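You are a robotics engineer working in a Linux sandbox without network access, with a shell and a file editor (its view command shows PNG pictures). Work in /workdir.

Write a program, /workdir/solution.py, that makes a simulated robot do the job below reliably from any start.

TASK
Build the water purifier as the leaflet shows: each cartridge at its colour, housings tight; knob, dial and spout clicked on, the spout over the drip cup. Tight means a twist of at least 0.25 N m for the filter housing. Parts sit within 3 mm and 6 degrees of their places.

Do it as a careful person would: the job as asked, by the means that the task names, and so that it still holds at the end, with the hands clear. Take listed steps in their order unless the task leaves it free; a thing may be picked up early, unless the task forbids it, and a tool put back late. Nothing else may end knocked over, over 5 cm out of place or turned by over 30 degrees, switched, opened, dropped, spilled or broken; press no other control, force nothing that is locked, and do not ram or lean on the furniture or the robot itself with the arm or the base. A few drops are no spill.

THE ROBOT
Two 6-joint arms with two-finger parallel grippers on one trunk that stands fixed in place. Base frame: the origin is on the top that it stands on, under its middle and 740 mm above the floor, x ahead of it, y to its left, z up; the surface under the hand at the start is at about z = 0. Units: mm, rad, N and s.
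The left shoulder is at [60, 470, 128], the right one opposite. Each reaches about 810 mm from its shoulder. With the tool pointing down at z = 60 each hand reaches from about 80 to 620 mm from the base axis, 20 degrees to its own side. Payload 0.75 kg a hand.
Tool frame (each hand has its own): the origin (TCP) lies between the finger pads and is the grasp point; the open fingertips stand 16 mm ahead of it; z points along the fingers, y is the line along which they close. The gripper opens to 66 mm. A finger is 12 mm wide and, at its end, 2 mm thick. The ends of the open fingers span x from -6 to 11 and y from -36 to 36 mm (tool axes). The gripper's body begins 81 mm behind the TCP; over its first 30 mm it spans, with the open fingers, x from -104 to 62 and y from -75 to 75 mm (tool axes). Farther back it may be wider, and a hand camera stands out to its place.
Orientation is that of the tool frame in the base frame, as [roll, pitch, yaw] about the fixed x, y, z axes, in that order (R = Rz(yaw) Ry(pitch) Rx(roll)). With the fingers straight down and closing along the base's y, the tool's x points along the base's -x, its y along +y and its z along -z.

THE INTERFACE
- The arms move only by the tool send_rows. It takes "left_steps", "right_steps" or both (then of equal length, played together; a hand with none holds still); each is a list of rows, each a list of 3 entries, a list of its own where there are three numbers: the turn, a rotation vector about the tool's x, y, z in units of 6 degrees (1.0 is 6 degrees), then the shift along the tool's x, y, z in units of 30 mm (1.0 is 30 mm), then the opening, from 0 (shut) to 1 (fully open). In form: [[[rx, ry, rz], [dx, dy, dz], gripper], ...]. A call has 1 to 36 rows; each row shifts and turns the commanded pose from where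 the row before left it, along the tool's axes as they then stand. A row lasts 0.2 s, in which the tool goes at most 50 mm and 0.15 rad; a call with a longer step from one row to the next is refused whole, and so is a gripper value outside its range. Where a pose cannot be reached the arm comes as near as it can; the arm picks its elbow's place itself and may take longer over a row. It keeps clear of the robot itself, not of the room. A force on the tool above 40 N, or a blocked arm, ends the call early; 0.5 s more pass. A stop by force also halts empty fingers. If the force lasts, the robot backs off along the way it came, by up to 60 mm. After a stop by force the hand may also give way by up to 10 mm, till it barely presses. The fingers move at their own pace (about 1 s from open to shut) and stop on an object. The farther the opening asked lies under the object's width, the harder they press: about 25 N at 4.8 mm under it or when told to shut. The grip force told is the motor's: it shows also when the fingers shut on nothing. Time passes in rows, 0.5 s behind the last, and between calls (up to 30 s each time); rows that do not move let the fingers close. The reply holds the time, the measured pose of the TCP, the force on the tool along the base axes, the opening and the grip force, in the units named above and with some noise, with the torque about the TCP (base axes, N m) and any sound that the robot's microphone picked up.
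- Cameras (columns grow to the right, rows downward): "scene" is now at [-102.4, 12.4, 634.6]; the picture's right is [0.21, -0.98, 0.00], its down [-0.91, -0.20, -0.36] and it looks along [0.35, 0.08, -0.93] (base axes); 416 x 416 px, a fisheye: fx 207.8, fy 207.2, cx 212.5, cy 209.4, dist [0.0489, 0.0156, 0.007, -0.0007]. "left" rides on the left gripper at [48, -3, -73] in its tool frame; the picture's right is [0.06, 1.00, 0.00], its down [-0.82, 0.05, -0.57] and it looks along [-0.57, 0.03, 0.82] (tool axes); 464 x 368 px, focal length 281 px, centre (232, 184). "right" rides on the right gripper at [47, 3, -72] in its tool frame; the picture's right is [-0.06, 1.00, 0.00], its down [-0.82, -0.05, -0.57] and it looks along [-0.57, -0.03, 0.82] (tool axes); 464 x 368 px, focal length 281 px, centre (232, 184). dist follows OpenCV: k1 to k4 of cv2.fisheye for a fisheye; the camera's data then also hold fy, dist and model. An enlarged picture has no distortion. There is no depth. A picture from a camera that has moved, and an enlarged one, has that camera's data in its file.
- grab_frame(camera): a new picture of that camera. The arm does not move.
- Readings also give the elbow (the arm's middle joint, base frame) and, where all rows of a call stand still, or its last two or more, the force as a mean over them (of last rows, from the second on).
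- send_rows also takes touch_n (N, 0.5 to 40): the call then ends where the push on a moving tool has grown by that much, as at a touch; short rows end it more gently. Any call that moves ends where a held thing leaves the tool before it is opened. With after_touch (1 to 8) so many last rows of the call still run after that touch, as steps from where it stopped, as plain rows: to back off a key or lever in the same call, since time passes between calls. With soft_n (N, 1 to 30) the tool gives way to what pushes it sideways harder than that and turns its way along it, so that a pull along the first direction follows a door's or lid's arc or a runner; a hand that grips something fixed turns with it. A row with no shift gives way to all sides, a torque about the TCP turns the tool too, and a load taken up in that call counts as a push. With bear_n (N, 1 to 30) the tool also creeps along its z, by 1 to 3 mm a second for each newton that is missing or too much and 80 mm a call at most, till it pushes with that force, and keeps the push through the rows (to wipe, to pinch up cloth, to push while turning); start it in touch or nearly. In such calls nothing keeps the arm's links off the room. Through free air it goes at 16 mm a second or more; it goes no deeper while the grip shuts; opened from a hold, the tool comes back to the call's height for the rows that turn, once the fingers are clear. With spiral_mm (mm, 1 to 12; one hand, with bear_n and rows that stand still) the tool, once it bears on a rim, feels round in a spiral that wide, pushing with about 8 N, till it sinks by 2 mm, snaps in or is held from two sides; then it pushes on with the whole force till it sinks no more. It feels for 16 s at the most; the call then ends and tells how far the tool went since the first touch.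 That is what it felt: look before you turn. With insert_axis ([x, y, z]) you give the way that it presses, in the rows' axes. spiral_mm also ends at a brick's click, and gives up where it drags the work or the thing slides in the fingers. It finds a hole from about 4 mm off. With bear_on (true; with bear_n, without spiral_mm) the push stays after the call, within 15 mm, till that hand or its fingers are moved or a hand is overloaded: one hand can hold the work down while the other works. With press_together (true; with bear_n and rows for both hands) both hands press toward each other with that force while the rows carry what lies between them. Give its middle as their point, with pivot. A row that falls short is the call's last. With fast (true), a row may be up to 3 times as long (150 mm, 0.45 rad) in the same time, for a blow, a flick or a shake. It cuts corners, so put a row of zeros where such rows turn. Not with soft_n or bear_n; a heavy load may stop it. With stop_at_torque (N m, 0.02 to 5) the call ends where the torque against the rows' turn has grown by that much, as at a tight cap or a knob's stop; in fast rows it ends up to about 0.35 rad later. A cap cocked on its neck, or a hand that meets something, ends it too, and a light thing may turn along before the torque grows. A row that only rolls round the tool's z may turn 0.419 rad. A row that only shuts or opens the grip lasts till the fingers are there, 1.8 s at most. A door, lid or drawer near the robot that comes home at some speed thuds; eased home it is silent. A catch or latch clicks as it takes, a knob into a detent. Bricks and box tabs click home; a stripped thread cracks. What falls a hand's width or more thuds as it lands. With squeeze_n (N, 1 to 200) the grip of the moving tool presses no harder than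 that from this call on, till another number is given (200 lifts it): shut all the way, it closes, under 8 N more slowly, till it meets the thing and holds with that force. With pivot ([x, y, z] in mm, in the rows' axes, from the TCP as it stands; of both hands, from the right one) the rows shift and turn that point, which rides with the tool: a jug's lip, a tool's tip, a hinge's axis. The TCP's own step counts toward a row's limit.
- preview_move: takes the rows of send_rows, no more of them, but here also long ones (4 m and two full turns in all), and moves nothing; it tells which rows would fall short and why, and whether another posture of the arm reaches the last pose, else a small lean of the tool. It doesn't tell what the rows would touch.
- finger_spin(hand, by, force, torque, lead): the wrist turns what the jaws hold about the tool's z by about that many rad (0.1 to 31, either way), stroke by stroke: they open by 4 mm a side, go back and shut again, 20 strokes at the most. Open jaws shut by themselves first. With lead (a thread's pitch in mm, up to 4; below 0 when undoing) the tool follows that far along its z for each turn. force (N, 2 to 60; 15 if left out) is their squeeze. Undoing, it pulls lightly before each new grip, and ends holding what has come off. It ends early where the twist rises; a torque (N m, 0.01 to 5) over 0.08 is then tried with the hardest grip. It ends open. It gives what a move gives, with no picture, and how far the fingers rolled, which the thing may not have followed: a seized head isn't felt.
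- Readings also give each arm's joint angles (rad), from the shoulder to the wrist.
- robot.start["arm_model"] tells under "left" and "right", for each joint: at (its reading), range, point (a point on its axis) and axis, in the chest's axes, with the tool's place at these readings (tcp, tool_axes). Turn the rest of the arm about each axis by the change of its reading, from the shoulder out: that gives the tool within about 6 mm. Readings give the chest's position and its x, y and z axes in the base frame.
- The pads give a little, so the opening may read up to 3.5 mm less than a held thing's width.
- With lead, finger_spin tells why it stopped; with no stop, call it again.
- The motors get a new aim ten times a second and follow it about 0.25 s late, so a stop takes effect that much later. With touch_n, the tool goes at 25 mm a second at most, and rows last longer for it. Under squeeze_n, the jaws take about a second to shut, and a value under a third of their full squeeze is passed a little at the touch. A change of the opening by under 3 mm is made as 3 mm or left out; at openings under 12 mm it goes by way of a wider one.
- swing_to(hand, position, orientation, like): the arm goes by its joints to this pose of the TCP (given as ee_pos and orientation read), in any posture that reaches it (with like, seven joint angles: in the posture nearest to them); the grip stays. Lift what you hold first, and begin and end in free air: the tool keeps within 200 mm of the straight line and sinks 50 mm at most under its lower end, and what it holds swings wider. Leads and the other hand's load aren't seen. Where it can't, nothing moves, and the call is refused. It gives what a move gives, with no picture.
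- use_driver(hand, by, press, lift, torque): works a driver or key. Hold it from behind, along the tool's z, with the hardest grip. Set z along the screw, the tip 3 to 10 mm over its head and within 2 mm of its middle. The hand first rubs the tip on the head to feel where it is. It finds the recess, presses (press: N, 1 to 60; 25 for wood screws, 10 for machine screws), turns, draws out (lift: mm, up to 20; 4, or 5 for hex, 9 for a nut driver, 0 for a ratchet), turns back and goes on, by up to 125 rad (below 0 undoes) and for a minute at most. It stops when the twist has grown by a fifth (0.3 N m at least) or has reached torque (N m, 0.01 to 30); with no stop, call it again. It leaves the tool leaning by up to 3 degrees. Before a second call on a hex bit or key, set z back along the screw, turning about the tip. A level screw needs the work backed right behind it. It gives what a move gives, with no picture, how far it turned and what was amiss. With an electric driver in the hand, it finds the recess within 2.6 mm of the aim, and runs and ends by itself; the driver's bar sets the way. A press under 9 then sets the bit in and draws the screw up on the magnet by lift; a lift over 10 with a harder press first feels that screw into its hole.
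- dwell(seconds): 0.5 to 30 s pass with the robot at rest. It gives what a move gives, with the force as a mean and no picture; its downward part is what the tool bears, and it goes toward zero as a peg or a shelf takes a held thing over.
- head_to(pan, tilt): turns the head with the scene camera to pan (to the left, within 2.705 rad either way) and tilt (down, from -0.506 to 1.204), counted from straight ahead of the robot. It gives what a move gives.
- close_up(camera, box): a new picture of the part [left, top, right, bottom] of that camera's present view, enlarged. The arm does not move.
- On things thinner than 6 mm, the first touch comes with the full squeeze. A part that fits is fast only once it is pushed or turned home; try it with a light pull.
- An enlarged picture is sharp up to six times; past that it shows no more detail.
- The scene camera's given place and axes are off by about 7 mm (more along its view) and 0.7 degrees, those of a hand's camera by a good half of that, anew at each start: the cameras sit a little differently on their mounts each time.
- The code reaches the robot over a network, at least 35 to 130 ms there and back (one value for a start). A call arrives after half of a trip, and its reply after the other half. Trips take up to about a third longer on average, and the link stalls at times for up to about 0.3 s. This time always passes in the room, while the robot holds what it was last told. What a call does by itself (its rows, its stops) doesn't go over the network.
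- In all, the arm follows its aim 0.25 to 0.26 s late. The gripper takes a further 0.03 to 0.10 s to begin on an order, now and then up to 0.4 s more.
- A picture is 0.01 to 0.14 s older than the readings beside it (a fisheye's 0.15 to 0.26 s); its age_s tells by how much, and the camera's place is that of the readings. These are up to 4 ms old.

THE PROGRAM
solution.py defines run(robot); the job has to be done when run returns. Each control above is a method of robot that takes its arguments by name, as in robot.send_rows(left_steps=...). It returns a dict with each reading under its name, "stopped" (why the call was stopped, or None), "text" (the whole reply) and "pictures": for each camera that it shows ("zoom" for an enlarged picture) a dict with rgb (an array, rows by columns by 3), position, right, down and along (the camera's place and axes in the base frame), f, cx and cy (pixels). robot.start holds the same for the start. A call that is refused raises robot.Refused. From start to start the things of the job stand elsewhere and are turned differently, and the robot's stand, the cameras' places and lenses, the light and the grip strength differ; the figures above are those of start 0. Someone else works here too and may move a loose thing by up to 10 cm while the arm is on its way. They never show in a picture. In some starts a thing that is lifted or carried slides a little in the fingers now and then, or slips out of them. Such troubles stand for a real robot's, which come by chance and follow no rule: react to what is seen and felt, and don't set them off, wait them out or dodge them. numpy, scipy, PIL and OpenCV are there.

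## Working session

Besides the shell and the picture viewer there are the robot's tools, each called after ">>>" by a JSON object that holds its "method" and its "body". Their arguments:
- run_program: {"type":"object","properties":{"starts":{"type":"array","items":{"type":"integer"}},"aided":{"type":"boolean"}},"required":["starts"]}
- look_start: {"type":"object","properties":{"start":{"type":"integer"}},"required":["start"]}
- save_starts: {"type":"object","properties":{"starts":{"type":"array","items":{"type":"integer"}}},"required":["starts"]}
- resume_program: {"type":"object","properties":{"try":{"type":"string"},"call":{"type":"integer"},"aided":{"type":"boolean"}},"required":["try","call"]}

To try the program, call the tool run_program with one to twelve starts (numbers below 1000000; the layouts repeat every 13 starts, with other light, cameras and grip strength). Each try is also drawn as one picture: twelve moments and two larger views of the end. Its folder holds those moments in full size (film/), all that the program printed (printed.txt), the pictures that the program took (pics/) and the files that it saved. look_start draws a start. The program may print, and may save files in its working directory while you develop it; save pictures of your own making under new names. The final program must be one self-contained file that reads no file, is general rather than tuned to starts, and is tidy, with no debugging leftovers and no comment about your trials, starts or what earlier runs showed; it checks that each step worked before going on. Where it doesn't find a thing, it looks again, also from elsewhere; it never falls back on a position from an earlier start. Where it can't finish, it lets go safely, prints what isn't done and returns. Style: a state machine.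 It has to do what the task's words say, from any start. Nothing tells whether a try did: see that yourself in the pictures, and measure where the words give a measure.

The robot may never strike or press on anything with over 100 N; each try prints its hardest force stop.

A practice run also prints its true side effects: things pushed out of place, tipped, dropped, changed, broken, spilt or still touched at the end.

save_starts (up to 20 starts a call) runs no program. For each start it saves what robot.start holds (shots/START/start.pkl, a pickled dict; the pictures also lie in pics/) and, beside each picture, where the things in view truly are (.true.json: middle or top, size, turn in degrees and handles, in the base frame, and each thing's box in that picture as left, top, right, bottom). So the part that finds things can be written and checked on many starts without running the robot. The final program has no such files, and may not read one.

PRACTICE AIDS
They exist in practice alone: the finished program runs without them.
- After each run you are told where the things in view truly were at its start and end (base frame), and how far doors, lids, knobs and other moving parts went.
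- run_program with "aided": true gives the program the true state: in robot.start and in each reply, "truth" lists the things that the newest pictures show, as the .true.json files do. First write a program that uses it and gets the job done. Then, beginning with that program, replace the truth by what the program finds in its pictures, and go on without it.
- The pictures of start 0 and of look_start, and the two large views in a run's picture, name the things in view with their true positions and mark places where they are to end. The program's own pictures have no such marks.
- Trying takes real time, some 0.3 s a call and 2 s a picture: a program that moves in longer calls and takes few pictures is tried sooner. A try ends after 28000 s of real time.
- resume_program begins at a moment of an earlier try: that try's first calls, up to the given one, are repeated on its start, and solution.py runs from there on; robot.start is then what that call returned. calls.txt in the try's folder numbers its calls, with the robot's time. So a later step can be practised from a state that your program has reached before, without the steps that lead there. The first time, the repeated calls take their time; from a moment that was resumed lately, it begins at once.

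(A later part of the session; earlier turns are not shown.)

>>> {"method": "run_program", "body": {"starts": [112,8068,9001,9002,9003,9004,9005,9006,9007,9008,9009,9010], "aided": true}}

```text
start 112: the program ran to its end; ended at 401 s after 238 calls; force stops 0; side effects: none; picture: runs/072_start112/film.png
truly, at the start (base frame, mm): purifier base middle [265.0, 42.0, 28.0], turned -179.0 degrees; sealing ring middle [303.0, 270.0, 17.0], turned -61.0 degrees; sediment cartridge middle [181.0, -259.0, 48.0], turned -74.0 degrees; sealing ring middle [259.0, 348.0, 17.0], turned -61.0 degrees; carbon cartridge middle [310.0, -446.0, 48.0], turned 37.0 degrees; sealing ring middle [215.0, 427.0, 17.0], turned -61.0 degrees; membrane cartridge middle [257.0, -288.0, 48.0], turned -115.0 degrees; spout collar middle [217.0, 168.0, 5.0], turned -49.0 degrees; drip cup middle [215.0, -374.0, 11.0], turned 154.0 degrees; drip grille middle [396.0, 353.0, 5.0], turned -85.0 degrees; filter housing middle [383.0, -158.0, 29.0], turned -57.0 degrees; filter housing middle [429.0, -303.0, 29.0], turned 160.0 degrees; filter housing middle [444.0, -401.0, 57.0], turned -96.0 degrees; swan-neck spout middle [251.0, -159.0, 73.0], turned -117.0 degrees; flow knob middle [281.0, -84.0, 10.0], turned 46.0 degrees; month dial middle [127.0, -136.0, 7.0], turned 40.0 degrees
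truly, at the end (base frame, mm): purifier base middle [265.0, 42.0, 28.0], turned -179.0 degrees; sealing ring middle [303.0, 270.0, 17.0], turned -61.0 degrees; sediment cartridge middle [181.0, -259.0, 48.0], turned -74.0 degrees; sealing ring middle [259.0, 348.0, 17.0], turned -61.0 degrees; carbon cartridge middle [310.0, -446.0, 48.0], turned 37.0 degrees; sealing ring middle [215.0, 427.0, 17.0], turned -61.0 degrees; membrane cartridge middle [257.0, -288.0, 48.0], turned -115.0 degrees; spout collar middle [139.0, 7.0, 31.0], turned 17.0 degrees; drip cup middle [215.0, -374.0, 11.0], turned 154.0 degrees; drip grille middle [396.0, 353.0, 5.0], turned -85.0 degrees; filter housing middle [383.0, -158.0, 29.0], turned -57.0 degrees; filter housing middle [429.0, -303.0, 29.0], turned 160.0 degrees; filter housing middle [444.0, -401.0, 57.0], turned -96.0 degrees; swan-neck spout middle [138.0, 38.0, 99.0], turned -179.0 degrees; flow knob middle [281.0, -84.0, 10.0], turned 46.0 degrees; month dial middle [127.0, -136.0, 7.0], turned 40.0 degrees
setback: the spout has not clicked on
setback: the spout is not where it was
the purifier is built

start 8068: the program ran to its end; ended at 315 s after 183 calls; force stops 0; side effects: none; picture: runs/072_start8068/film.png
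truly, at the start (base frame, mm): purifier base middle [265.0, 42.0, 28.0], turned -179.0 degrees; sealing ring middle [303.0, 270.0, 17.0], turned -61.0 degrees; sediment cartridge middle [181.0, -259.0, 48.0], turned -74.0 degrees; sealing ring middle [259.0, 348.0, 17.0], turned -61.0 degrees; carbon cartridge middle [310.0, -446.0, 48.0], turned 37.0 degrees; sealing ring middle [215.0, 427.0, 17.0], turned -61.0 degrees; membrane cartridge middle [257.0, -288.0, 48.0], turned -115.0 degrees; spout collar middle [217.0, 168.0, 5.0], turned -49.0 degrees; drip cup middle [215.0, -374.0, 11.0], turned 154.0 degrees; drip grille middle [396.0, 353.0, 5.0], turned -85.0 degrees; filter housing middle [383.0, -158.0, 29.0], turned -57.0 degrees; filter housing middle [429.0, -303.0, 29.0], turned 160.0 degrees; filter housing middle [444.0, -401.0, 57.0], turned -96.0 degrees; swan-neck spout middle [251.0, -159.0, 73.0], turned -117.0 degrees; flow knob middle [281.0, -84.0, 10.0], turned 46.0 degrees; month dial middle [127.0, -136.0, 7.0], turned 40.0 degrees
truly, at the end (base frame, mm): purifier base middle [265.0, 42.0, 28.0], turned -180.0 degrees; sealing ring middle [303.0, 270.0, 17.0], turned -61.0 degrees; sediment cartridge middle [181.0, -259.0, 48.0], turned -74.0 degrees; sealing ring middle [259.0, 348.0, 17.0], turned -61.0 degrees; carbon cartridge middle [310.0, -446.0, 48.0], turned 37.0 degrees; sealing ring middle [215.0, 427.0, 17.0], turned -61.0 degrees; membrane cartridge middle [257.0, -288.0, 48.0], turned -115.0 degrees; spout collar middle [139.0, 8.0, 31.0], turned 18.0 degrees; drip cup middle [215.0, -374.0, 11.0], turned 154.0 degrees; drip grille middle [396.0, 353.0, 5.0], turned -85.0 degrees; filter housing middle [383.0, -158.0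, 29.0], turned -57.0 degrees; filter housing middle [429.0, -303.0, 29.0], turned 160.0 degrees; filter housing middle [444.0, -401.0, 57.0], turned -96.0 degrees; swan-neck spout middle [138.0, 38.0, 99.0], turned -179.0 degrees; flow knob middle [281.0, -84.0, 10.0], turned 46.0 degrees; month dial middle [127.0, -136.0, 7.0], turned 40.0 degrees
the purifier is built

start 9001: the program ran to its end; ended at 555 s after 237 calls; force stops 0; side effects: none; picture: runs/072_start9001/film.png
truly, at the start (base frame, mm): purifier base middle [401.0, -55.0, 28.0], turned -103.0 degrees; sealing ring middle [362.0, 173.0, 17.0], turned -90.0 degrees; sediment cartridge middle [377.0, -386.0, 48.0], turned -158.0 degrees; sealing ring middle [362.0, 263.0, 17.0], turned -90.0 degrees; carbon cartridge middle [348.0, -519.0, 48.0], turned -57.0 degrees; sealing ring middle [361.0, 353.0, 17.0], turned -90.0 degrees; membrane cartridge middle [426.0, -316.0, 48.0], turned -80.0 degrees; spout collar middle [189.0, 72.0, 5.0], turned 56.0 degrees; drip cup middle [198.0, -135.0, 11.0], turned -42.0 degrees; drip grille middle [600.0, 370.0, 5.0], turned -138.0 degrees; filter housing middle [535.0, -316.0, 29.0], turned -65.0 degrees; filter housing middle [501.0, -413.0, 29.0], turned 177.0 degrees; filter housing middle [486.0, -531.0, 29.0], turned -98.0 degrees; swan-neck spout middle [326.0, -274.0, 73.0], turned -90.0 degrees; flow knob middle [205.0, -48.0, 10.0], turned 6.0 degrees; month dial middle [237.0, -251.0, 7.0], turned 8.0 degrees
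truly, at the end (base frame, mm): purifier base middle [401.0, -55.0, 28.0], turned -103.0 degrees; sealing ring middle [362.0, 173.0, 17.0], turned -90.0 degrees; sediment cartridge middle [377.0, -386.0, 48.0], turned -158.0 degrees; sealing ring middle [362.0, 263.0, 17.0], turned -90.0 degrees; carbon cartridge middle [348.0, -519.0, 48.0], turned -57.0 degrees; sealing ring middle [361.0, 353.0, 17.0], turned -90.0 degrees; membrane cartridge middle [426.0, -316.0, 48.0], turned -80.0 degrees; spout collar middle [406.0, -186.0, 31.0], turned 9.0 degrees; drip cup middle [198.0, -135.0, 11.0], turned -42.0 degrees; drip grille middle [600.0, 370.0, 5.0], turned -138.0 degrees; filter housing middle [535.0, -316.0, 29.0], turned -65.0 degrees; filter housing middle [501.0, -413.0, 29.0], turned 177.0 degrees; filter housing middle [486.0, -531.0, 29.0], turned -98.0 degrees; swan-neck spout middle [268.0, -226.0, 18.0], turned 61.0 degrees; flow knob middle [205.0, -48.0, 10.0], turned 6.0 degrees; month dial middle [211.0, -221.0, 7.0], turned -12.0 degrees
setback: the right arm was stopped: the held thing left the tool
setback: no hand can bring the spout to its place
setback: no hand can bring the spout to its place
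setback: no hand can bring the spout to its place
setback: no hand can bring the spout to its place
setback: no hand can bring the spout to its place
setback: no hand can bring the spout to its place
setback: the spout is not where it was
setback: no hand can bring the spout to its place
setback: no hand can bring the spout to its place
setback: no hand can bring the spout to its place
not done: spout

start 9002: the program ran to its end; ended at 336 s after 188 calls; force stops 0; side effects: none; picture: runs/072_start9002/film.png
truly, at the start (base frame, mm): purifier base middle [387.0, -44.0, 28.0], turned -82.0 degrees; sealing ring middle [392.0, 214.0, 17.0], turned -85.0 degrees; sediment cartridge middle [337.0, -382.0, 48.0], turned 146.0 degrees; sealing ring middle [384.0, 304.0, 17.0], turned -85.0 degrees; carbon cartridge middle [254.0, -598.0, 48.0], turned -47.0 degrees; sealing ring middle [375.0, 394.0, 17.0], turned -85.0 degrees; membrane cartridge middle [273.0, -379.0, 48.0], turned -94.0 degrees; spout collar middle [174.0, 41.0, 5.0], turned 81.0 degrees; drip cup middle [565.0, -440.0, 11.0], turned -61.0 degrees; drip grille middle [177.0, 168.0, 5.0], turned 68.0 degrees; filter housing middle [535.0, -332.0, 29.0], turned -180.0 degrees; filter housing middle [419.0, -379.0, 29.0], turned 82.0 degrees; filter housing middle [365.0, -560.0, 29.0], turned 51.0 degrees; swan-neck spout middle [228.0, -271.0, 73.0], turned -84.0 degrees; flow knob middle [197.0, -358.0, 10.0], turned 136.0 degrees; month dial middle [217.0, -85.0, 7.0], turned 123.0 degrees
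truly, at the end (base frame, mm): purifier base middle [387.0, -44.0, 28.0], turned -82.0 degrees; sealing ring middle [392.0, 214.0, 17.0], turned -85.0 degrees; sediment cartridge middle [337.0, -382.0, 48.0], turned 146.0 degrees; sealing ring middle [384.0, 304.0, 17.0], turned -85.0 degrees; carbon cartridge middle [254.0, -598.0, 48.0], turned -47.0 degrees; sealing ring middle [375.0, 394.0, 17.0], turned -85.0 degrees; membrane cartridge middle [273.0, -379.0, 48.0], turned -94.0 degrees; spout collar middle [438.0, -165.0, 31.0], turned 49.0 degrees; drip cup middle [565.0, -440.0, 11.0], turned -61.0 degrees; drip grille middle [177.0, 168.0, 5.0], turned 68.0 degrees; filter housing middle [535.0, -332.0, 29.0], turned -180.0 degrees; filter housing middle [419.0, -379.0, 29.0], turned 82.0 degrees; filter housing middle [365.0, -560.0, 29.0], turned 51.0 degrees; swan-neck spout middle [408.0, -171.0, 99.0], turned -78.0 degrees; flow knob middle [197.0, -358.0, 10.0], turned 136.0 degrees; month dial middle [217.0, -85.0, 7.0], turned 123.0 degrees
setback: the right arm was stopped: the held thing left the tool
the purifier is built

start 9003: the program ran to its end; ended at 915 s after 307 calls; force stops 0; side effects: none; picture: runs/072_start9003/film.png
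truly, at the start (base frame, mm): purifier base middle [266.0, 8.0, 28.0], turned -170.0 degrees; sealing ring middle [353.0, 317.0, 17.0], turned -81.0 degrees; sediment cartridge middle [373.0, -270.0, 48.0], turned -103.0 degrees; sealing ring middle [338.0, 406.0, 17.0], turned -81.0 degrees; carbon cartridge middle [311.0, -445.0, 48.0], turned 77.0 degrees; sealing ring middle [324.0, 495.0, 17.0], turned -81.0 degrees; membrane cartridge middle [475.0, -229.0, 48.0], turned -67.0 degrees; spout collar middle [225.0, 378.0, 5.0], turned 157.0 degrees; drip cup middle [196.0, -198.0, 11.0], turned -99.0 degrees; drip grille middle [485.0, 167.0, 5.0], turned -178.0 degrees; filter housing middle [502.0, -117.0, 29.0], turned -102.0 degrees; filter housing middle [623.0, -239.0, 29.0], turned -51.0 degrees; filter housing middle [463.0, -360.0, 57.0], turned -124.0 degrees; swan-neck spout middle [316.0, -147.0, 73.0], turned -109.0 degrees; flow knob middle [215.0, -303.0, 10.0], turned -153.0 degrees; month dial middle [199.0, -410.0, 7.0], turned -120.0 degrees
truly, at the end (base frame, mm): purifier base middle [266.0, 8.0, 28.0], turned -170.0 degrees; sealing ring middle [353.0, 317.0, 17.0], turned -81.0 degrees; sediment cartridge middle [373.0, -270.0, 48.0], turned -103.0 degrees; sealing ring middle [338.0, 406.0, 17.0], turned -81.0 degrees; carbon cartridge middle [311.0, -445.0, 48.0], turned 77.0 degrees; sealing ring middle [324.0, 495.0, 17.0], turned -81.0 degrees; membrane cartridge middle [475.0, -229.0, 48.0], turned -67.0 degrees; spout collar middle [147.0, -48.0, 31.0], turned -176.0 degrees; drip cup middle [196.0, -198.0, 11.0], turned -99.0 degrees; drip grille middle [485.0, 167.0, 5.0], turned -178.0 degrees; filter housing middle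 [502.0, -117.0, 29.0], turned -102.0 degrees; filter housing middle [623.0, -239.0, 29.0], turned -51.0 degrees; filter housing middle [463.0, -360.0, 57.0], turned -124.0 degrees; swan-neck spout middle [206.0, -105.0, 25.0], turned 85.0 degrees; flow knob middle [215.0, -303.0, 10.0], turned -153.0 degrees; month dial middle [199.0, -410.0, 7.0], turned -120.0 degrees
setback: the right arm was stopped: the held thing left the tool
setback: no hand can bring the spout to its place
setback: the spout is not to be seen
setback: no hand can bring the spout to its place
setback: no hand can bring the spout to its place
setback: no hand can bring the spout to its place
setback: no hand can bring the spout to its place
setback: the spout is not to be seen
setback: no hand can bring the spout to its place
setback: no hand can bring the spout to its place
setback: the spout is not to be seen
not done: spout

start 9004: the program ran to its end; ended at 559 s after 322 calls; force stops 0; side effects: none; picture: runs/072_start9004/film.png
truly, at the start (base frame, mm): purifier base middle [265.0, 42.0, 28.0], turned -179.0 degrees; sealing ring middle [303.0, 270.0, 17.0], turned -61.0 degrees; sediment cartridge middle [181.0, -259.0, 48.0], turned -74.0 degrees; sealing ring middle [259.0, 348.0, 17.0], turned -61.0 degrees; carbon cartridge middle [310.0, -446.0, 48.0], turned 37.0 degrees; sealing ring middle [215.0, 427.0, 17.0], turned -61.0 degrees; membrane cartridge middle [257.0, -288.0, 48.0], turned -115.0 degrees; spout collar middle [217.0, 168.0, 5.0], turned -49.0 degrees; drip cup middle [215.0, -374.0, 11.0], turned 154.0 degrees; drip grille middle [396.0, 353.0, 5.0], turned -85.0 degrees; filter housing middle [383.0, -158.0, 29.0], turned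 -57.0 degrees; filter housing middle [429.0, -303.0, 29.0], turned 160.0 degrees; filter housing middle [444.0, -401.0, 57.0], turned -96.0 degrees; swan-neck spout middle [251.0, -159.0, 73.0], turned -117.0 degrees; flow knob middle [281.0, -84.0, 10.0], turned 46.0 degrees; month dial middle [127.0, -136.0, 7.0], turned 40.0 degrees
truly, at the end (base frame, mm): purifier base middle [265.0, 42.0, 28.0], turned -179.0 degrees; sealing ring middle [303.0, 270.0, 17.0], turned -61.0 degrees; sediment cartridge middle [181.0, -259.0, 48.0], turned -74.0 degrees; sealing ring middle [259.0, 348.0, 17.0], turned -61.0 degrees; carbon cartridge middle [310.0, -446.0, 48.0], turned 37.0 degrees; sealing ring middle [215.0, 427.0, 17.0], turned -61.0 degrees; membrane cartridge middle [257.0, -288.0, 48.0], turned -115.0 degrees; spout collar middle [139.0, 6.0, 31.0], turned 11.0 degrees; drip cup middle [215.0, -374.0, 11.0], turned 154.0 degrees; drip grille middle [396.0, 353.0, 5.0], turned -85.0 degrees; filter housing middle [383.0, -158.0, 29.0], turned -57.0 degrees; filter housing middle [429.0, -303.0, 29.0], turned 160.0 degrees; filter housing middle [444.0, -401.0, 57.0], turned -96.0 degrees; swan-neck spout middle [138.0, 38.0, 99.0], turned -179.0 degrees; flow knob middle [281.0, -84.0, 10.0], turned 46.0 degrees; month dial middle [124.0, -138.0, 7.0], turned 40.0 degrees
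setback: the right arm was stopped: the held thing left the tool
setback: the left arm was stopped: stopped in row 6 (left hand): the held thing left the tool; the commanded pose is now the measured one
setback: the spout is not where it was
setback: the spout is not where it was
the purifier is built

start 9005: the program ran to its end; ended at 604 s after 306 calls; force stops 0; side effects: none; picture: runs/072_start9005/film.png
truly, at the start (base frame, mm): purifier base middle [327.0, -36.0, 28.0], turned 3.0 degrees; sealing ring middle [423.0, 181.0, 17.0], turned -95.0 degrees; sediment cartridge middle [316.0, -404.0, 48.0], turned -72.0 degrees; sealing ring middle [432.0, 271.0, 17.0], turned -95.0 degrees; carbon cartridge middle [255.0, -433.0, 48.0], turned -88.0 degrees; sealing ring middle [440.0, 360.0, 17.0], turned -95.0 degrees; membrane cartridge middle [317.0, -299.0, 48.0], turned 81.0 degrees; spout collar middle [310.0, 142.0, 5.0], turned 127.0 degrees; drip cup middle [235.0, -280.0, 11.0], turned -179.0 degrees; drip grille middle [223.0, 337.0, 5.0], turned -138.0 degrees; filter housing middle [346.0, -172.0, 57.0], turned -97.0 degrees; filter housing middle [421.0, -318.0, 29.0], turned -98.0 degrees; filter housing middle [405.0, -482.0, 29.0], turned -176.0 degrees; swan-neck spout middle [229.0, -182.0, 73.0], turned -103.0 degrees; flow knob middle [513.0, -340.0, 10.0], turned -134.0 degrees; month dial middle [136.0, -244.0, 7.0], turned -30.0 degrees
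truly, at the end (base frame, mm): purifier base middle [327.0, -36.0, 28.0], turned 3.0 degrees; sealing ring middle [423.0, 181.0, 17.0], turned -95.0 degrees; sediment cartridge middle [316.0, -404.0, 48.0], turned -72.0 degrees; sealing ring middle [432.0, 271.0, 17.0], turned -95.0 degrees; carbon cartridge middle [255.0, -433.0, 48.0], turned -88.0 degrees; sealing ring middle [440.0, 360.0, 17.0], turned -95.0 degrees; membrane cartridge middle [317.0, -299.0, 48.0], turned 81.0 degrees; spout collar middle [452.0, 6.0, 31.0], turned -154.0 degrees; drip cup middle [235.0, -280.0, 11.0], turned -179.0 degrees; drip grille middle [223.0, 337.0, 5.0], turned -138.0 degrees; filter housing middle [346.0, -172.0, 57.0], turned -97.0 degrees; filter housing middle [421.0, -318.0, 29.0], turned -98.0 degrees; filter housing middle [405.0, -482.0, 29.0], turned -176.0 degrees; swan-neck spout middle [453.0, -25.0, 99.0], turned 2.0 degrees; flow knob middle [513.0, -340.0, 10.0], turned -134.0 degrees; month dial middle [136.0, -244.0, 7.0], turned -30.0 degrees
setback: the right arm was stopped: the held thing left the tool
setback: the spout has slid in the fingers
setback: the spout has slid in the fingers
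the purifier is built

start 9006: the program ran to its end; ended at 625 s after 365 calls; force stops 1, the hardest at 51 N; side effects: none; picture: runs/072_start9006/film.png
truly, at the start (base frame, mm): purifier base middle [305.0, 68.0, 28.0], turned -3.0 degrees; sealing ring middle [462.0, 265.0, 17.0], turned -77.0 degrees; sediment cartridge middle [375.0, -313.0, 48.0], turned -88.0 degrees; sealing ring middle [442.0, 353.0, 17.0], turned -77.0 degrees; carbon cartridge middle [326.0, -443.0, 48.0], turned -117.0 degrees; sealing ring middle [422.0, 441.0, 17.0], turned -77.0 degrees; membrane cartridge middle [371.0, -222.0, 48.0], turned 86.0 degrees; spout collar middle [253.0, 446.0, 5.0], turned -11.0 degrees; drip cup middle [203.0, -216.0, 11.0], turned -138.0 degrees; drip grille middle [299.0, 204.0, 5.0], turned 65.0 degrees; filter housing middle [500.0, -178.0, 29.0], turned 170.0 degrees; filter housing middle [488.0, -312.0, 29.0], turned -92.0 degrees; filter housing middle [496.0, -487.0, 29.0], turned -178.0 degrees; swan-neck spout middle [363.0, -109.0, 73.0], turned -97.0 degrees; flow knob middle [314.0, -228.0, 10.0], turned 9.0 degrees; month dial middle [68.0, -322.0, 7.0], turned -11.0 degrees
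truly, at the end (base frame, mm): purifier base middle [305.0, 68.0, 28.0], turned -3.0 degrees; sealing ring middle [462.0, 265.0, 17.0], turned -77.0 degrees; sediment cartridge middle [375.0, -313.0, 48.0], turned -88.0 degrees; sealing ring middle [442.0, 353.0, 17.0], turned -77.0 degrees; carbon cartridge middle [326.0, -443.0, 48.0], turned -118.0 degrees; sealing ring middle [422.0, 441.0, 17.0], turned -77.0 degrees; membrane cartridge middle [371.0, -222.0, 48.0], turned 86.0 degrees; spout collar middle [434.0, 95.0, 31.0], turned 33.0 degrees; drip cup middle [203.0, -216.0, 11.0], turned -138.0 degrees; drip grille middle [299.0, 204.0, 5.0], turned 65.0 degrees; filter housing middle [500.0, -178.0, 29.0], turned 170.0 degrees; filter housing middle [488.0, -312.0, 29.0], turned -92.0 degrees; filter housing middle [496.0, -487.0, 29.0], turned -178.0 degrees; swan-neck spout middle [433.0, 64.0, 99.0], turned -2.0 degrees; flow knob middle [314.0, -228.0, 10.0], turned 9.0 degrees; month dial middle [68.0, -322.0, 7.0], turned -11.0 degrees
setback: the right arm was stopped: the held thing left the tool
setback: the right arm was stopped: stopped in row 3 (right hand): the force on the tool passed its limit at 51 N (the readings are from after the stop); the commanded pose is now the measured one
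setback: the spout has slid in the fingers
the purifier is built

start 9007: the program ran to its end; ended at 652 s after 293 calls; force stops 0; side effects: none; picture: runs/072_start9007/film.png
truly, at the start (base frame, mm): purifier base middle [357.0, -3.0, 28.0], turned -100.0 degrees; sealing ring middle [373.0, 223.0, 17.0], turned -86.0 degrees; sediment cartridge middle [171.0, -320.0, 48.0], turned -119.0 degrees; sealing ring middle [366.0, 313.0, 17.0], turned -86.0 degrees; carbon cartridge middle [195.0, -393.0, 48.0], turned 96.0 degrees; sealing ring middle [359.0, 402.0, 17.0], turned -86.0 degrees; membrane cartridge middle [297.0, -301.0, 48.0], turned 77.0 degrees; spout collar middle [203.0, 188.0, 5.0], turned -73.0 degrees; drip cup middle [251.0, -479.0, 11.0], turned 59.0 degrees; drip grille middle [277.0, 401.0, 5.0], turned 119.0 degrees; filter housing middle [462.0, -251.0, 29.0], turned 178.0 degrees; filter housing middle [370.0, -317.0, 29.0], turned 87.0 degrees; filter housing middle [480.0, -406.0, 29.0], turned 159.0 degrees; swan-neck spout middle [260.0, -231.0, 73.0], turned -89.0 degrees; flow knob middle [131.0, -218.0, 10.0], turned -12.0 degrees; month dial middle [143.0, -122.0, 7.0], turned -100.0 degrees
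truly, at the end (base frame, mm): purifier base middle [357.0, -3.0, 28.0], turned -100.0 degrees; sealing ring middle [373.0, 223.0, 17.0], turned -86.0 degrees; sediment cartridge middle [171.0, -320.0, 48.0], turned -119.0 degrees; sealing ring middle [366.0, 313.0, 17.0], turned -86.0 degrees; carbon cartridge middle [195.0, -393.0, 48.0], turned 96.0 degrees; sealing ring middle [359.0, 402.0, 17.0], turned -86.0 degrees; membrane cartridge middle [297.0, -301.0, 48.0], turned 77.0 degrees; spout collar middle [369.0, -135.0, 31.0], turned -46.0 degrees; drip cup middle [251.0, -479.0, 11.0], turned 59.0 degrees; drip grille middle [277.0, 401.0, 5.0], turned 119.0 degrees; filter housing middle [462.0, -251.0, 29.0], turned 178.0 degrees; filter housing middle [370.0, -317.0, 29.0], turned 87.0 degrees; filter housing middle [480.0, -406.0, 29.0], turned 159.0 degrees; swan-neck spout middle [338.0, -130.0, 99.0], turned -98.0 degrees; flow knob middle [131.0, -218.0, 10.0], turned -12.0 degrees; month dial middle [143.0, -122.0, 7.0], turned -100.0 degrees
setback: the right arm was stopped: the held thing left the tool
setback: no hand can bring the spout to its place
setback: no hand can bring the spout to its place
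setback: the spout is not where it was
the purifier is built

start 9008: the program ran to its end; ended at 384 s after 215 calls; force stops 0; side effects: none; picture: runs/072_start9008/film.png
truly, at the start (base frame, mm): purifier base middle [424.0, -43.0, 28.0], turned 98.0 degrees; sealing ring middle [274.0, 148.0, 17.0], turned -87.0 degrees; sediment cartridge middle [298.0, -483.0, 48.0], turned -101.0 degrees; sealing ring middle [269.0, 238.0, 17.0], turned -87.0 degrees; carbon cartridge middle [311.0, -578.0, 48.0], turned -4.0 degrees; sealing ring middle [264.0, 328.0, 17.0], turned -87.0 degrees; membrane cartridge middle [314.0, -375.0, 48.0], turned 105.0 degrees; spout collar middle [180.0, 143.0, 5.0], turned 23.0 degrees; drip cup middle [164.0, -221.0, 11.0], turned 129.0 degrees; drip grille middle [357.0, 350.0, 5.0], turned 14.0 degrees; filter housing middle [475.0, -280.0, 29.0], turned -10.0 degrees; filter housing middle [427.0, -392.0, 57.0], turned -115.0 degrees; filter housing middle [573.0, -452.0, 29.0], turned -19.0 degrees; swan-neck spout middle [326.0, -274.0, 73.0], turned -90.0 degrees; flow knob middle [282.0, -130.0, 10.0], turned 156.0 degrees; month dial middle [394.0, -515.0, 7.0], turned 173.0 degrees
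truly, at the end (base frame, mm): purifier base middle [424.0, -43.0, 28.0], turned 98.0 degrees; sealing ring middle [274.0, 148.0, 17.0], turned -87.0 degrees; sediment cartridge middle [298.0, -483.0, 48.0], turned -101.0 degrees; sealing ring middle [269.0, 238.0, 17.0], turned -87.0 degrees; carbon cartridge middle [311.0, -578.0, 48.0], turned -4.0 degrees; sealing ring middle [264.0, 328.0, 17.0], turned -87.0 degrees; membrane cartridge middle [314.0, -375.0, 48.0], turned 105.0 degrees; spout collar middle [372.0, 78.0, 31.0], turned 89.0 degrees; drip cup middle [164.0, -221.0, 11.0], turned 129.0 degrees; drip grille middle [357.0, 350.0, 5.0], turned 14.0 degrees; filter housing middle [475.0, -280.0, 29.0], turned -10.0 degrees; filter housing middle [427.0, -392.0, 57.0], turned -115.0 degrees; filter housing middle [573.0, -452.0, 29.0], turned -19.0 degrees; swan-neck spout middle [402.0, 84.0, 99.0], turned 102.0 degrees; flow knob middle [282.0, -130.0, 10.0], turned 156.0 degrees; month dial middle [394.0, -515.0, 7.0], turned 173.0 degrees
setback: the right arm was stopped: the held thing left the tool
the purifier is built

start 9009: the program ran to its end; ended at 917 s after 348 calls; force stops 0; side effects: none; picture: runs/072_start9009/film.png
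truly, at the start (base frame, mm): purifier base middle [273.0, 33.0, 28.0], turned 156.0 degrees; sealing ring middle [377.0, 315.0, 17.0], turned -79.0 degrees; sediment cartridge middle [318.0, -372.0, 48.0], turned -26.0 degrees; sealing ring middle [360.0, 403.0, 17.0], turned -79.0 degrees; carbon cartridge middle [261.0, -470.0, 48.0], turned -103.0 degrees; sealing ring middle [343.0, 492.0, 17.0], turned -79.0 degrees; membrane cartridge middle [395.0, -259.0, 48.0], turned 60.0 degrees; spout collar middle [248.0, 264.0, 5.0], turned -68.0 degrees; drip cup middle [196.0, -228.0, 11.0], turned 112.0 degrees; drip grille middle [494.0, 448.0, 5.0], turned -50.0 degrees; filter housing middle [464.0, -160.0, 29.0], turned -14.0 degrees; filter housing middle [493.0, -298.0, 57.0], turned -85.0 degrees; filter housing middle [445.0, -403.0, 29.0], turned -160.0 degrees; swan-neck spout middle [313.0, -147.0, 73.0], turned -104.0 degrees; flow knob middle [80.0, -260.0, 10.0], turned 38.0 degrees; month dial middle [193.0, -303.0, 7.0], turned 97.0 degrees
truly, at the end (base frame, mm): purifier base middle [273.0, 33.0, 28.0], turned 156.0 degrees; sealing ring middle [377.0, 315.0, 17.0], turned -79.0 degrees; sediment cartridge middle [318.0, -372.0, 48.0], turned -26.0 degrees; sealing ring middle [360.0, 403.0, 17.0], turned -79.0 degrees; carbon cartridge middle [261.0, -470.0, 48.0], turned -103.0 degrees; sealing ring middle [343.0, 492.0, 17.0], turned -79.0 degrees; membrane cartridge middle [395.0, -259.0, 48.0], turned 60.0 degrees; spout collar middle [143.0, 53.0, 31.0], turned 63.0 degrees; drip cup middle [196.0, -228.0, 11.0], turned 112.0 degrees; drip grille middle [494.0, 448.0, 5.0], turned -50.0 degrees; filter housing middle [464.0, -160.0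, 29.0], turned -14.0 degrees; filter housing middle [493.0, -298.0, 57.0], turned -85.0 degrees; filter housing middle [445.0, -403.0, 29.0], turned -160.0 degrees; swan-neck spout middle [279.0, -71.0, 18.0], turned -114.0 degrees; flow knob middle [80.0, -260.0, 10.0], turned 38.0 degrees; month dial middle [193.0, -303.0, 7.0], turned 97.0 degrees
setback: the right arm was stopped: the held thing left the tool
setback: no hand can bring the spout to its place
setback: the spout is not where it was
setback: the spout is not where it was
setback: the spout is not where it was
setback: the spout is not where it was
setback: the spout is not where it was
setback: the spout is not where it was
setback: the spout is not to be seen
setback: the spout is not to be seen
setback: the spout is not where it was
setback: the spout is not where it was
setback: the spout is not to be seen
not done: spout

start 9010: the program ran to its end; ended at 375 s after 195 calls; force stops 0; side effects: none; picture: runs/072_start9010/film.png
truly, at the start (base frame, mm): purifier base middle [243.0, -9.0, 28.0], turned 87.0 degrees; sealing ring middle [394.0, 170.0, 17.0], turned -93.0 degrees; sediment cartridge middle [324.0, -387.0, 48.0], turned -77.0 degrees; sealing ring middle [399.0, 260.0, 17.0], turned -93.0 degrees; carbon cartridge middle [311.0, -448.0, 48.0], turned -93.0 degrees; sealing ring middle [405.0, 350.0, 17.0], turned -93.0 degrees; membrane cartridge middle [344.0, -317.0, 48.0], turned 93.0 degrees; spout collar middle [487.0, -50.0, 5.0], turned 112.0 degrees; drip cup middle [196.0, -439.0, 11.0], turned 104.0 degrees; drip grille middle [504.0, 209.0, 5.0], turned -167.0 degrees; filter housing middle [457.0, -195.0, 29.0], turned 67.0 degrees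; filter housing middle [453.0, -311.0, 29.0], turned 4.0 degrees; filter housing middle [415.0, -480.0, 29.0], turned 157.0 degrees; swan-neck spout middle [291.0, -237.0, 73.0], turned -80.0 degrees; flow knob middle [476.0, -382.0, 10.0], turned 127.0 degrees; month dial middle [126.0, -290.0, 7.0], turned 80.0 degrees
truly, at the end (base frame, mm): purifier base middle [243.0, -8.0, 28.0], turned 87.0 degrees; sealing ring middle [394.0, 170.0, 17.0], turned -93.0 degrees; sediment cartridge middle [324.0, -387.0, 48.0], turned -77.0 degrees; sealing ring middle [399.0, 260.0, 17.0], turned -93.0 degrees; carbon cartridge middle [311.0, -448.0, 48.0], turned -93.0 degrees; sealing ring middle [405.0, 350.0, 17.0], turned -93.0 degrees; membrane cartridge middle [344.0, -317.0, 48.0], turned 93.0 degrees; spout collar middle [216.0, 120.0, 31.0], turned 98.0 degrees; drip cup middle [196.0, -439.0, 11.0], turned 104.0 degrees; drip grille middle [504.0, 209.0, 5.0], turned -167.0 degrees; filter housing middle [457.0, -195.0, 29.0], turned 67.0 degrees; filter housing middle [453.0, -311.0, 29.0], turned 4.0 degrees; filter housing middle [415.0, -480.0, 29.0], turned 157.0 degrees; swan-neck spout middle [247.0, 120.0, 99.0], turned 90.0 degrees; flow knob middle [476.0, -382.0, 10.0], turned 127.0 degrees; month dial middle [126.0, -290.0, 7.0], turned 80.0 degrees
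setback: the right arm was stopped: the held thing left the tool
the purifier is built
```

>>> {"method": "resume_program", "body": {"try": "070_start113", "call": 752}}

```text
start 113: the program ran to its end; ended at 1799 s after 257 calls; force stops 0; side effects: none; picture: runs/073_start113/film.png
truly, at the start (base frame, mm): purifier base middle [327.0, -36.0, 28.0], turned 3.0 degrees; sealing ring middle [423.0, 181.0, 17.0], turned -95.0 degrees; sediment cartridge middle [316.0, -404.0, 48.0], turned -72.0 degrees; sealing ring middle [432.0, 271.0, 17.0], turned -95.0 degrees; carbon cartridge middle [255.0, -433.0, 48.0], turned -88.0 degrees; sealing ring middle [440.0, 360.0, 17.0], turned -95.0 degrees; membrane cartridge middle [317.0, -299.0, 48.0], turned 81.0 degrees; spout collar middle [310.0, 142.0, 5.0], turned 127.0 degrees; drip cup middle [235.0, -280.0, 11.0], turned -179.0 degrees; drip grille middle [223.0, 337.0, 5.0], turned -138.0 degrees; filter housing middle [346.0, -172.0, 57.0], turned -97.0 degrees; filter housing middle [421.0, -318.0, 29.0], turned -98.0 degrees; filter housing middle [405.0, -482.0, 29.0], turned -176.0 degrees; swan-neck spout middle [229.0, -182.0, 73.0], turned -103.0 degrees; flow knob middle [513.0, -340.0, 10.0], turned -134.0 degrees; month dial middle [136.0, -244.0, 7.0], turned -30.0 degrees
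truly, at the end (base frame, mm): purifier base middle [327.0, -36.0, 28.0], turned 3.0 degrees; sealing ring middle [378.0, 1.0, 29.0], turned -107.0 degrees; sediment cartridge middle [210.0, -9.0, 90.0], turned -103.0 degrees; sealing ring middle [294.0, -4.0, 29.0], turned -174.0 degrees; carbon cartridge middle [294.0, -4.0, 90.0], turned -35.0 degrees; membrane cartridge middle [378.0, 0.0, 90.0], turned 86.0 degrees; spout collar middle [451.0, 6.0, 31.0], turned -151.0 degrees; drip cup middle [451.0, -65.0, 37.0], turned 157.0 degrees; drip grille middle [450.0, -65.0, 47.0], turned -108.0 degrees; filter housing middle [294.0, -4.0, 87.0], turned 93.0 degrees; filter housing middle [210.0, -9.0, 87.0], turned 87.0 degrees; filter housing middle [378.0, 1.0, 87.0], turned 128.0 degrees; swan-neck spout middle [453.0, -26.0, 99.0], turned 2.0 degrees; flow knob middle [378.0, -77.0, 39.0], turned -80.0 degrees; month dial middle [215.0, -87.0, 36.0], turned -15.0 degrees; ribbed board middle [431.0, 271.0, 7.0], turned -95.0 degrees
setback: the spout is not where it was
setback: the spout is not where it was
setback: the spout is not where it was
setback: the spout is not where it was
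setback: the spout is not where it was
the purifier is built
```

```bash
cd /workdir/runs; grep -v "seek\|^   !\|^down\|^centred\|^head base" 073_start113/log.txt | cut -c1-200 | head -150
```

```text
-- 752 choose 1255 real 0
-- 752 survey 1255 real 0
   search spout 0.6 0.58 [ 318.63 -184.44   38.06] [-0.27  0.95  0.15] 0.58 1.00 w0.42
   search spout 0.6 0.40 [ 315.21 -192.73   60.19] [-0.2   0.98  0.02] 0.41 1.00 w0.27
   search spout 0.6 0.63 [ 329.34 -193.81   21.61] [-0.28  0.94  0.2 ] 0.63 1.00 w0.49
   search spout 0.6 0.43 [286.73 -96.87  62.18] [-0.98 -0.13  0.13] 0.43 0.99 w0.33
   search spout 0.6 0.36 [278.97 -95.61  93.01] [-1.   -0.08 -0.05] 0.36 0.99 w0.23
   search spout 0.6 0.40 [299.33 -97.05  35.8 ] [-0.95 -0.26  0.16] 0.40 1.00 w0.30
   search spout 0.6 0.51 [252.31 -37.23 112.9 ] [-0.81 -0.16 -0.57] 0.55 0.81 w0.42
   search spout 0.6 0.52 [ 331.18 -208.58   18.87] [-0.19  0.98  0.08] 0.53 0.86 w0.29
   search spout 0.6 0.42 [ 281.66 -100.82   37.23] [-0.98 -0.12  0.15] 0.42 0.98 w0.28
   search spout 0.6 0.38 [267.37 -35.68 122.91] [-1.   -0.02  0.  ] 0.38 0.78 w0.21
   search spout 0.6 0.36 [260.   -31.96 122.55] [-0.98 -0.16  0.07] 0.36 0.80 w0.31
   search spout 0.6 0.33 [296.88 -99.42  35.84] [-0.9   0.4   0.13] 0.33 1.00 w0.23
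   search spout 0.6 0.62 [ 331.17 -190.49   18.14] [-0.29  0.94  0.2 ] 0.62 1.00 w0.57
   search spout 0.6 0.40 [300.64 -99.26  36.67] [-0.97 -0.19  0.12] 0.40 0.98 w0.32
   search spout 0.6 0.36 [244.5  -41.03  90.77] [-0.98  0.02  0.19] 0.41 0.80 w0.30
   search spout 0.6 0.38 [ 294.04 -108.28   35.85] [-0.97 -0.12  0.23] 0.38 1.00 w0.29
   search spout 0.6 0.46 [253.24 -37.26 112.83] [-0.98 -0.11 -0.16] 0.52 0.82 w0.37
   search spout 0.6 0.37 [271.08 -33.1  133.63] [-0.94 -0.15 -0.29] 0.39 0.85 w0.25
   search spout 0.6 0.58 [ 337.58 -191.02   19.01] [-0.35  0.92  0.18] 0.58 1.00 w0.50
   search spout 0.6 0.41 [269.82 -92.95  89.34] [-0.98 -0.1   0.18] 0.41 0.99 w0.27
   search spout 0.6 0.46 [ 314.11 -191.58   58.38] [-0.22  0.98 -0.  ] 0.46 1.00 w0.29
   search spout 0.6 0.31 [ 301.8  -181.95   61.64] [-0.08  1.    0.06] 0.32 1.00 w0.17
   search spout 0.6 0.33 [292.11 -69.19  44.26] [-0.98  0.09  0.17] 0.33 1.00 w0.22
-- 760 visit 1255 real 32
-- 763 review 1288 real 43
sight spout found 0.68/0.70 w0.52 vis 0.51 [ 0.26 -0.17 -7.53  3.65  1.29 -0.25] truth [nan nan nan nan nan]
sight spout found 0.73/0.78 w0.62 vis 0.80 [  9.53 -18.46  -5.45   6.98   0.98 -18.39] truth [nan nan nan nan nan]
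HEADING located nan step -8.4
-- 765 plan 1288 real 45
PLAN spout right merit 0.23 (array([454.53,   1.16]), np.float64(138.17855939196463)) leans 21 65 from [ 328.55 -197.82   24.84] truth [nan nan nan nan nan]
-- 765 approach 1288 real 47
-- 767 locate 1299 real 51
sight spout found 0.47/0.53 w0.23 vis 0.51 [0.11 0.79 6.77 0.44 2.08 0.18] truth [nan nan nan nan nan]
sight spout found 0.69/0.72 w0.50 vis 0.62 [  5.87  13.35   6.78   5.5    2.57 -15.41] truth [nan nan nan nan nan]
TROUBLE locate the spout is not where it was
-- 768 retreat 1299 real 53
-- 771 choose 1304 real 55
-- 771 survey 1304 real 55
   search spout 0.6 0.57 [ 318.68 -184.55   38.04] [-0.27  0.95  0.15] 0.57 1.00 w0.40
   search spout 0.6 0.35 [ 313.96 -185.98   60.18] [-0.22  0.97  0.06] 0.35 1.00 w0.20
   search spout 0.6 0.55 [ 330.87 -207.07   18.89] [-0.19  0.98  0.09] 0.55 0.93 w0.39
   search spout 0.6 0.64 [ 329.65 -197.36   21.62] [-0.26  0.95  0.17] 0.64 1.00 w0.51
   search spout 0.6 0.39 [299.31 -97.21  35.81] [-0.95 -0.25  0.18] 0.39 1.00 w0.35
   search spout 0.6 0.49 [252.33 -37.24 112.89] [-0.81 -0.15 -0.57] 0.53 0.81 w0.41
   search spout 0.6 0.44 [287.49 -96.79  62.11] [-0.98 -0.13  0.12] 0.44 0.99 w0.35
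   search spout 0.6 0.37 [280.28 -93.85  92.96] [-0.99 -0.12 -0.02] 0.37 0.99 w0.27
   search spout 0.6 0.37 [305.04 -96.2   36.73] [-0.97 -0.24  0.08] 0.37 1.00 w0.35
   search spout 0.6 0.41 [ 281.66 -100.96   37.22] [-0.98 -0.12  0.15] 0.41 0.98 w0.27
   search spout 0.6 0.41 [250.98 -38.93 101.51] [-0.99 -0.08  0.11] 0.50 0.81 w0.38
   search spout 0.6 0.38 [ 319.61 -186.35   58.59] [-0.15  0.93 -0.34] 0.38 0.67 w0.23
   search spout 0.6 0.37 [267.26 -35.71 122.77] [-1.   -0.02  0.03] 0.37 0.78 w0.24
   search spout 0.6 0.63 [ 331.17 -190.55   18.12] [-0.29  0.94  0.2 ] 0.63 1.00 w0.57
   search spout 0.6 0.45 [269.75 -92.63  89.32] [-0.98 -0.1   0.19] 0.45 0.99 w0.33
   search spout 0.6 0.32 [290.21 -71.65  61.21] [-0.99  0.11 -0.06] 0.32 0.90 w0.24
   search spout 0.6 0.37 [244.44 -40.98  90.79] [-0.98  0.01  0.2 ] 0.41 0.80 w0.29
   search spout 0.6 0.36 [263.41 -41.08 133.96] [-0.92 -0.04 -0.39] 0.36 0.85 w0.26
   search spout 0.6 0.33 [296.25 -99.47  35.87] [-0.9   0.4   0.14] 0.34 1.00 w0.24
   search spout 0.6 0.41 [ 327.79 -189.31   34.65] [-0.25  0.97 -0.02] 0.41 1.00 w0.29
   search spout 0.6 0.45 [252.84 -37.3  112.86] [-0.99 -0.11 -0.12] 0.52 0.82 w0.37
   search spout 0.6 0.30 [291.39 -68.63  44.26] [-0.98  0.09  0.2 ] 0.30 1.00 w0.23
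-- 780 visit 1309 real 87
-- 782 review 1340 real 96
sight spout found 0.67/0.70 w0.51 vis 0.51 [ 0.28 -0.24 -7.48  2.22  2.99 -0.19] truth [nan nan nan nan nan]
sight spout found 0.72/0.77 w0.62 vis 0.94 [  6.7   -8.3   -1.74   6.41   3.98 -17.78] truth [nan nan nan nan nan]
HEADING located nan step -4.2
-- 784 plan 1340 real 99
PLAN spout left merit -0.28 (array([454.53,   1.16]), np.float64(3.1785593919646233)) leans 33 56 from [ 330.8  -196.26   15.52] truth [nan nan nan nan nan]
-- 784 approach 1340 real 100
-- 788 locate 1354 real 106
sight spout found 0.38/0.44 w0.18 vis 0.43 [-0.41 -0.08 -5.52 -2.38  0.61 -0.28] truth [nan nan nan nan nan]
sight spout found 0.68/0.70 w0.60 vis 0.90 [ 3.68  6.86  5.9   2.67 -1.16 -6.36] truth [nan nan nan nan nan]
HEADING located nan step 5.9
-- 789 plan 1354 real 107
PLAN spout left merit 0.02 (array([454.53,   1.16]), np.float64(3.1785593919646233)) leans 26 56 from [ 327.46 -186.83   20.03] truth [nan nan nan nan nan]
-- 789 approach 1354 real 109
-- 791 locate 1359 real 111
sight spout found 0.45/0.48 w0.11 vis 0.47 [-0.33 -0.09 -5.15  6.58 -8.85 -0.29] truth [nan nan nan nan nan]
sight spout found 0.68/0.69 w0.64 vis 0.89 [  0.32   0.32  -0.12   6.4  -10.64 -10.68] truth [nan nan nan nan nan]
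TROUBLE locate the spout is not where it was
-- 792 retreat 1359 real 112
-- 795 choose 1364 real 114
-- 795 survey 1364 real 114
   search spout 0.6 0.58 [ 318.62 -184.66   38.03] [-0.27  0.95  0.15] 0.58 1.00 w0.41
   search spout 0.6 0.33 [ 314.4  -188.33   60.2 ] [-0.19  0.98  0.02] 0.33 1.00 w0.20
   search spout 0.6 0.63 [ 329.75 -197.91   21.65] [-0.26  0.95  0.17] 0.63 1.00 w0.48
   search spout 0.6 0.46 [252.27 -37.16 112.9 ] [-0.81 -0.16 -0.57] 0.53 0.82 w0.42
   search spout 0.6 0.38 [299.11 -97.29  35.83] [-0.95 -0.25  0.19] 0.38 1.00 w0.30
   search spout 0.6 0.42 [287.53 -97.12  62.16] [-0.99 -0.13  0.11] 0.42 0.99 w0.33
   search spout 0.6 0.37 [281.04 -94.62  92.97] [-0.99 -0.1  -0.05] 0.37 0.99 w0.24
   search spout 0.6 0.37 [267.16 -35.66 122.91] [-1.   -0.02  0.03] 0.37 0.78 w0.24
   search spout 0.6 0.31 [288.85 -69.34  61.21] [-1.    0.09 -0.03] 0.31 0.88 w0.24
   search spout 0.6 0.62 [ 331.09 -190.6    18.13] [-0.29  0.94  0.2 ] 0.62 1.00 w0.57
   search spout 0.6 0.42 [302.08 -99.71  36.7 ] [-0.98 -0.18  0.09] 0.42 0.96 w0.34
   search spout 0.6 0.44 [ 281.76 -100.78   37.22] [-0.98 -0.12  0.15] 0.44 0.98 w0.33
   search spout 0.6 0.33 [260.32 -32.28 122.7 ] [-0.99 -0.17 -0.  ] 0.36 0.81 w0.32
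   search spout 0.6 0.34 [290.13 -73.63  36.42] [-0.99  0.12  0.08] 0.34 0.98 w0.24
   search spout 0.6 0.44 [253.06 -37.25 112.84] [-0.98 -0.11 -0.15] 0.52 0.82 w0.36
   search spout 0.6 0.38 [244.52 -41.    90.8 ] [-0.98  0.01  0.19] 0.42 0.80 w0.29
   search spout 0.6 0.37 [286.57 -72.69  41.84] [-0.99  0.11  0.11] 0.37 1.00 w0.25
   search spout 0.6 0.42 [271.3  -32.86 133.54] [-0.94 -0.16 -0.29] 0.42 0.85 w0.32
   search spout 0.6 0.34 [ 297.62 -100.07   35.84] [-0.91  0.41  0.11] 0.34 0.97 w0.24
   search spout 0.6 0.41 [ 304.64 -187.84   38.09] [-0.08  0.97  0.23] 0.41 1.00 w0.34
   search spout 0.6 0.41 [264.45 -44.46 133.98] [-0.91 -0.   -0.41] 0.41 0.87 w0.29
-- 804 visit 1370 real 146
-- 806 review 1402 real 156
sight spout found 0.48/0.50 w0.24 vis 0.51 [-0.61 -0.23 -2.36  4.15 -0.84 -0.21] truth [nan nan nan nan nan]
sight spout found 0.54/0.56 w0.44 vis 1.00 [-0.39  3.68  1.82  3.35  1.56 -7.24] truth [nan nan nan nan nan]
sight spout found 0.60/0.62 w0.55 vis 1.00 [ 2.2  -3.82 -0.64  1.55 -1.56 -4.95] truth [nan nan nan nan nan]
HEADING located nan step 2.6
-- 808 plan 1402 real 160
PLAN spout right merit -0.12 (array([454.53,   1.16]), np.float64(-131.82144060803537)) leans 26 65 from [ 332.91 -193.14   12.08] truth [nan nan nan nan nan]
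-- 808 approach 1402 real 162
-- 811 locate 1418 real 168
sight spout found 0.48/0.52 w0.12 vis 0.50 [ 0.64  0.21 -4.83  0.27  0.96  0.35] truth [nan nan nan nan nan]
sight spout found 0.58/0.60 w0.30 vis 0.71 [ 0.62 -1.4  -0.43  0.25 -0.12 -1.29] truth [nan nan nan nan nan]
HEADING located nan step -1.8
-- 812 plan 1418 real 170
PLAN spout left merit -0.02 (array([454.53,   1.16]), np.float64(3.1785593919646233)) leans 28 56 from [ 333.42 -193.79   11.43] truth [nan nan nan nan nan]
-- 812 approach 1418 real 171
-- 815 locate 1434 real 178
sight spout found 0.40/0.47 w0.26 vis 0.44 [-0.32 -0.06 -4.63 -1.24  2.33 -0.05] truth [nan nan nan nan nan]
sight spout found 0.64/0.66 w0.50 vis 0.64 [-1.43  1.47  0.31 -0.13 -2.11 -1.02] truth [nan nan nan nan nan]
TROUBLE locate the spout is not where it was
-- 816 retreat 1434 real 179
-- 819 choose 1439 real 181
-- 819 survey 1439 real 181
   search spout 0.6 0.57 [ 318.74 -184.62   38.02] [-0.27  0.95  0.15] 0.57 1.00 w0.39
   search spout 0.6 0.33 [ 314.42 -188.79   60.22] [-0.19  0.98  0.01] 0.33 1.00 w0.20
   search spout 0.6 0.46 [252.28 -37.24 112.91] [-0.8  -0.16 -0.57] 0.54 0.81 w0.41
   search spout 0.6 0.62 [ 329.56 -195.35   21.66] [-0.27  0.94  0.19] 0.62 1.00 w0.48
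   search spout 0.6 0.43 [284.22 -97.66  62.17] [-0.98 -0.12  0.15] 0.43 0.99 w0.35
   search spout 0.6 0.54 [ 333.03 -207.63   19.06] [-0.2   0.98  0.05] 0.54 0.83 w0.32
   search spout 0.6 0.36 [280.2  -93.16  92.99] [-0.99 -0.12 -0.01] 0.36 0.99 w0.23
   search spout 0.6 0.38 [299.53 -97.27  35.79] [-0.95 -0.26  0.16] 0.38 1.00 w0.26
   search spout 0.6 0.44 [ 281.79 -100.79   37.23] [-0.98 -0.12  0.15] 0.44 0.98 w0.34
   search spout 0.6 0.46 [260.66 -33.95 133.87] [-0.95 -0.12 -0.3 ] 0.46 0.83 w0.33
   search spout 0.6 0.61 [ 331.04 -190.46   18.16] [-0.29  0.94  0.2 ] 0.61 1.00 w0.58
   search spout 0.6 0.42 [269.56 -92.86  89.38] [-0.98 -0.1   0.19] 0.42 0.99 w0.28
   search spout 0.6 0.39 [288.01 -72.9   41.79] [-0.99  0.12  0.09] 0.39 0.93 w0.28
   search spout 0.6 0.37 [291.29 -73.52  36.47] [-0.99  0.11  0.01] 0.37 0.96 w0.29
   search spout 0.6 0.36 [267.87 -35.62 122.93] [-1.   -0.03 -0.02] 0.36 0.78 w0.23
   search spout 0.6 0.38 [303.47 -96.95  36.71] [-0.97 -0.22  0.09] 0.38 0.98 w0.35
   search spout 0.6 0.37 [297.13 -99.79  35.83] [-0.9   0.41  0.13] 0.37 1.00 w0.26
   search spout 0.6 0.38 [248.56 -39.19 101.57] [-0.98 -0.07  0.17] 0.48 0.81 w0.34
   search spout 0.6 0.36 [ 320.16 -187.16   58.53] [-0.16  0.93 -0.33] 0.36 0.76 w0.22
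   search spout 0.6 0.39 [306.04 -93.66  49.87] [-0.97 -0.23 -0.04] 0.39 1.00 w0.25
   search spout 0.6 0.44 [253.21 -37.3  112.83] [-0.99 -0.11 -0.13] 0.53 0.82 w0.37
-- 828 visit 1444 real 213
```

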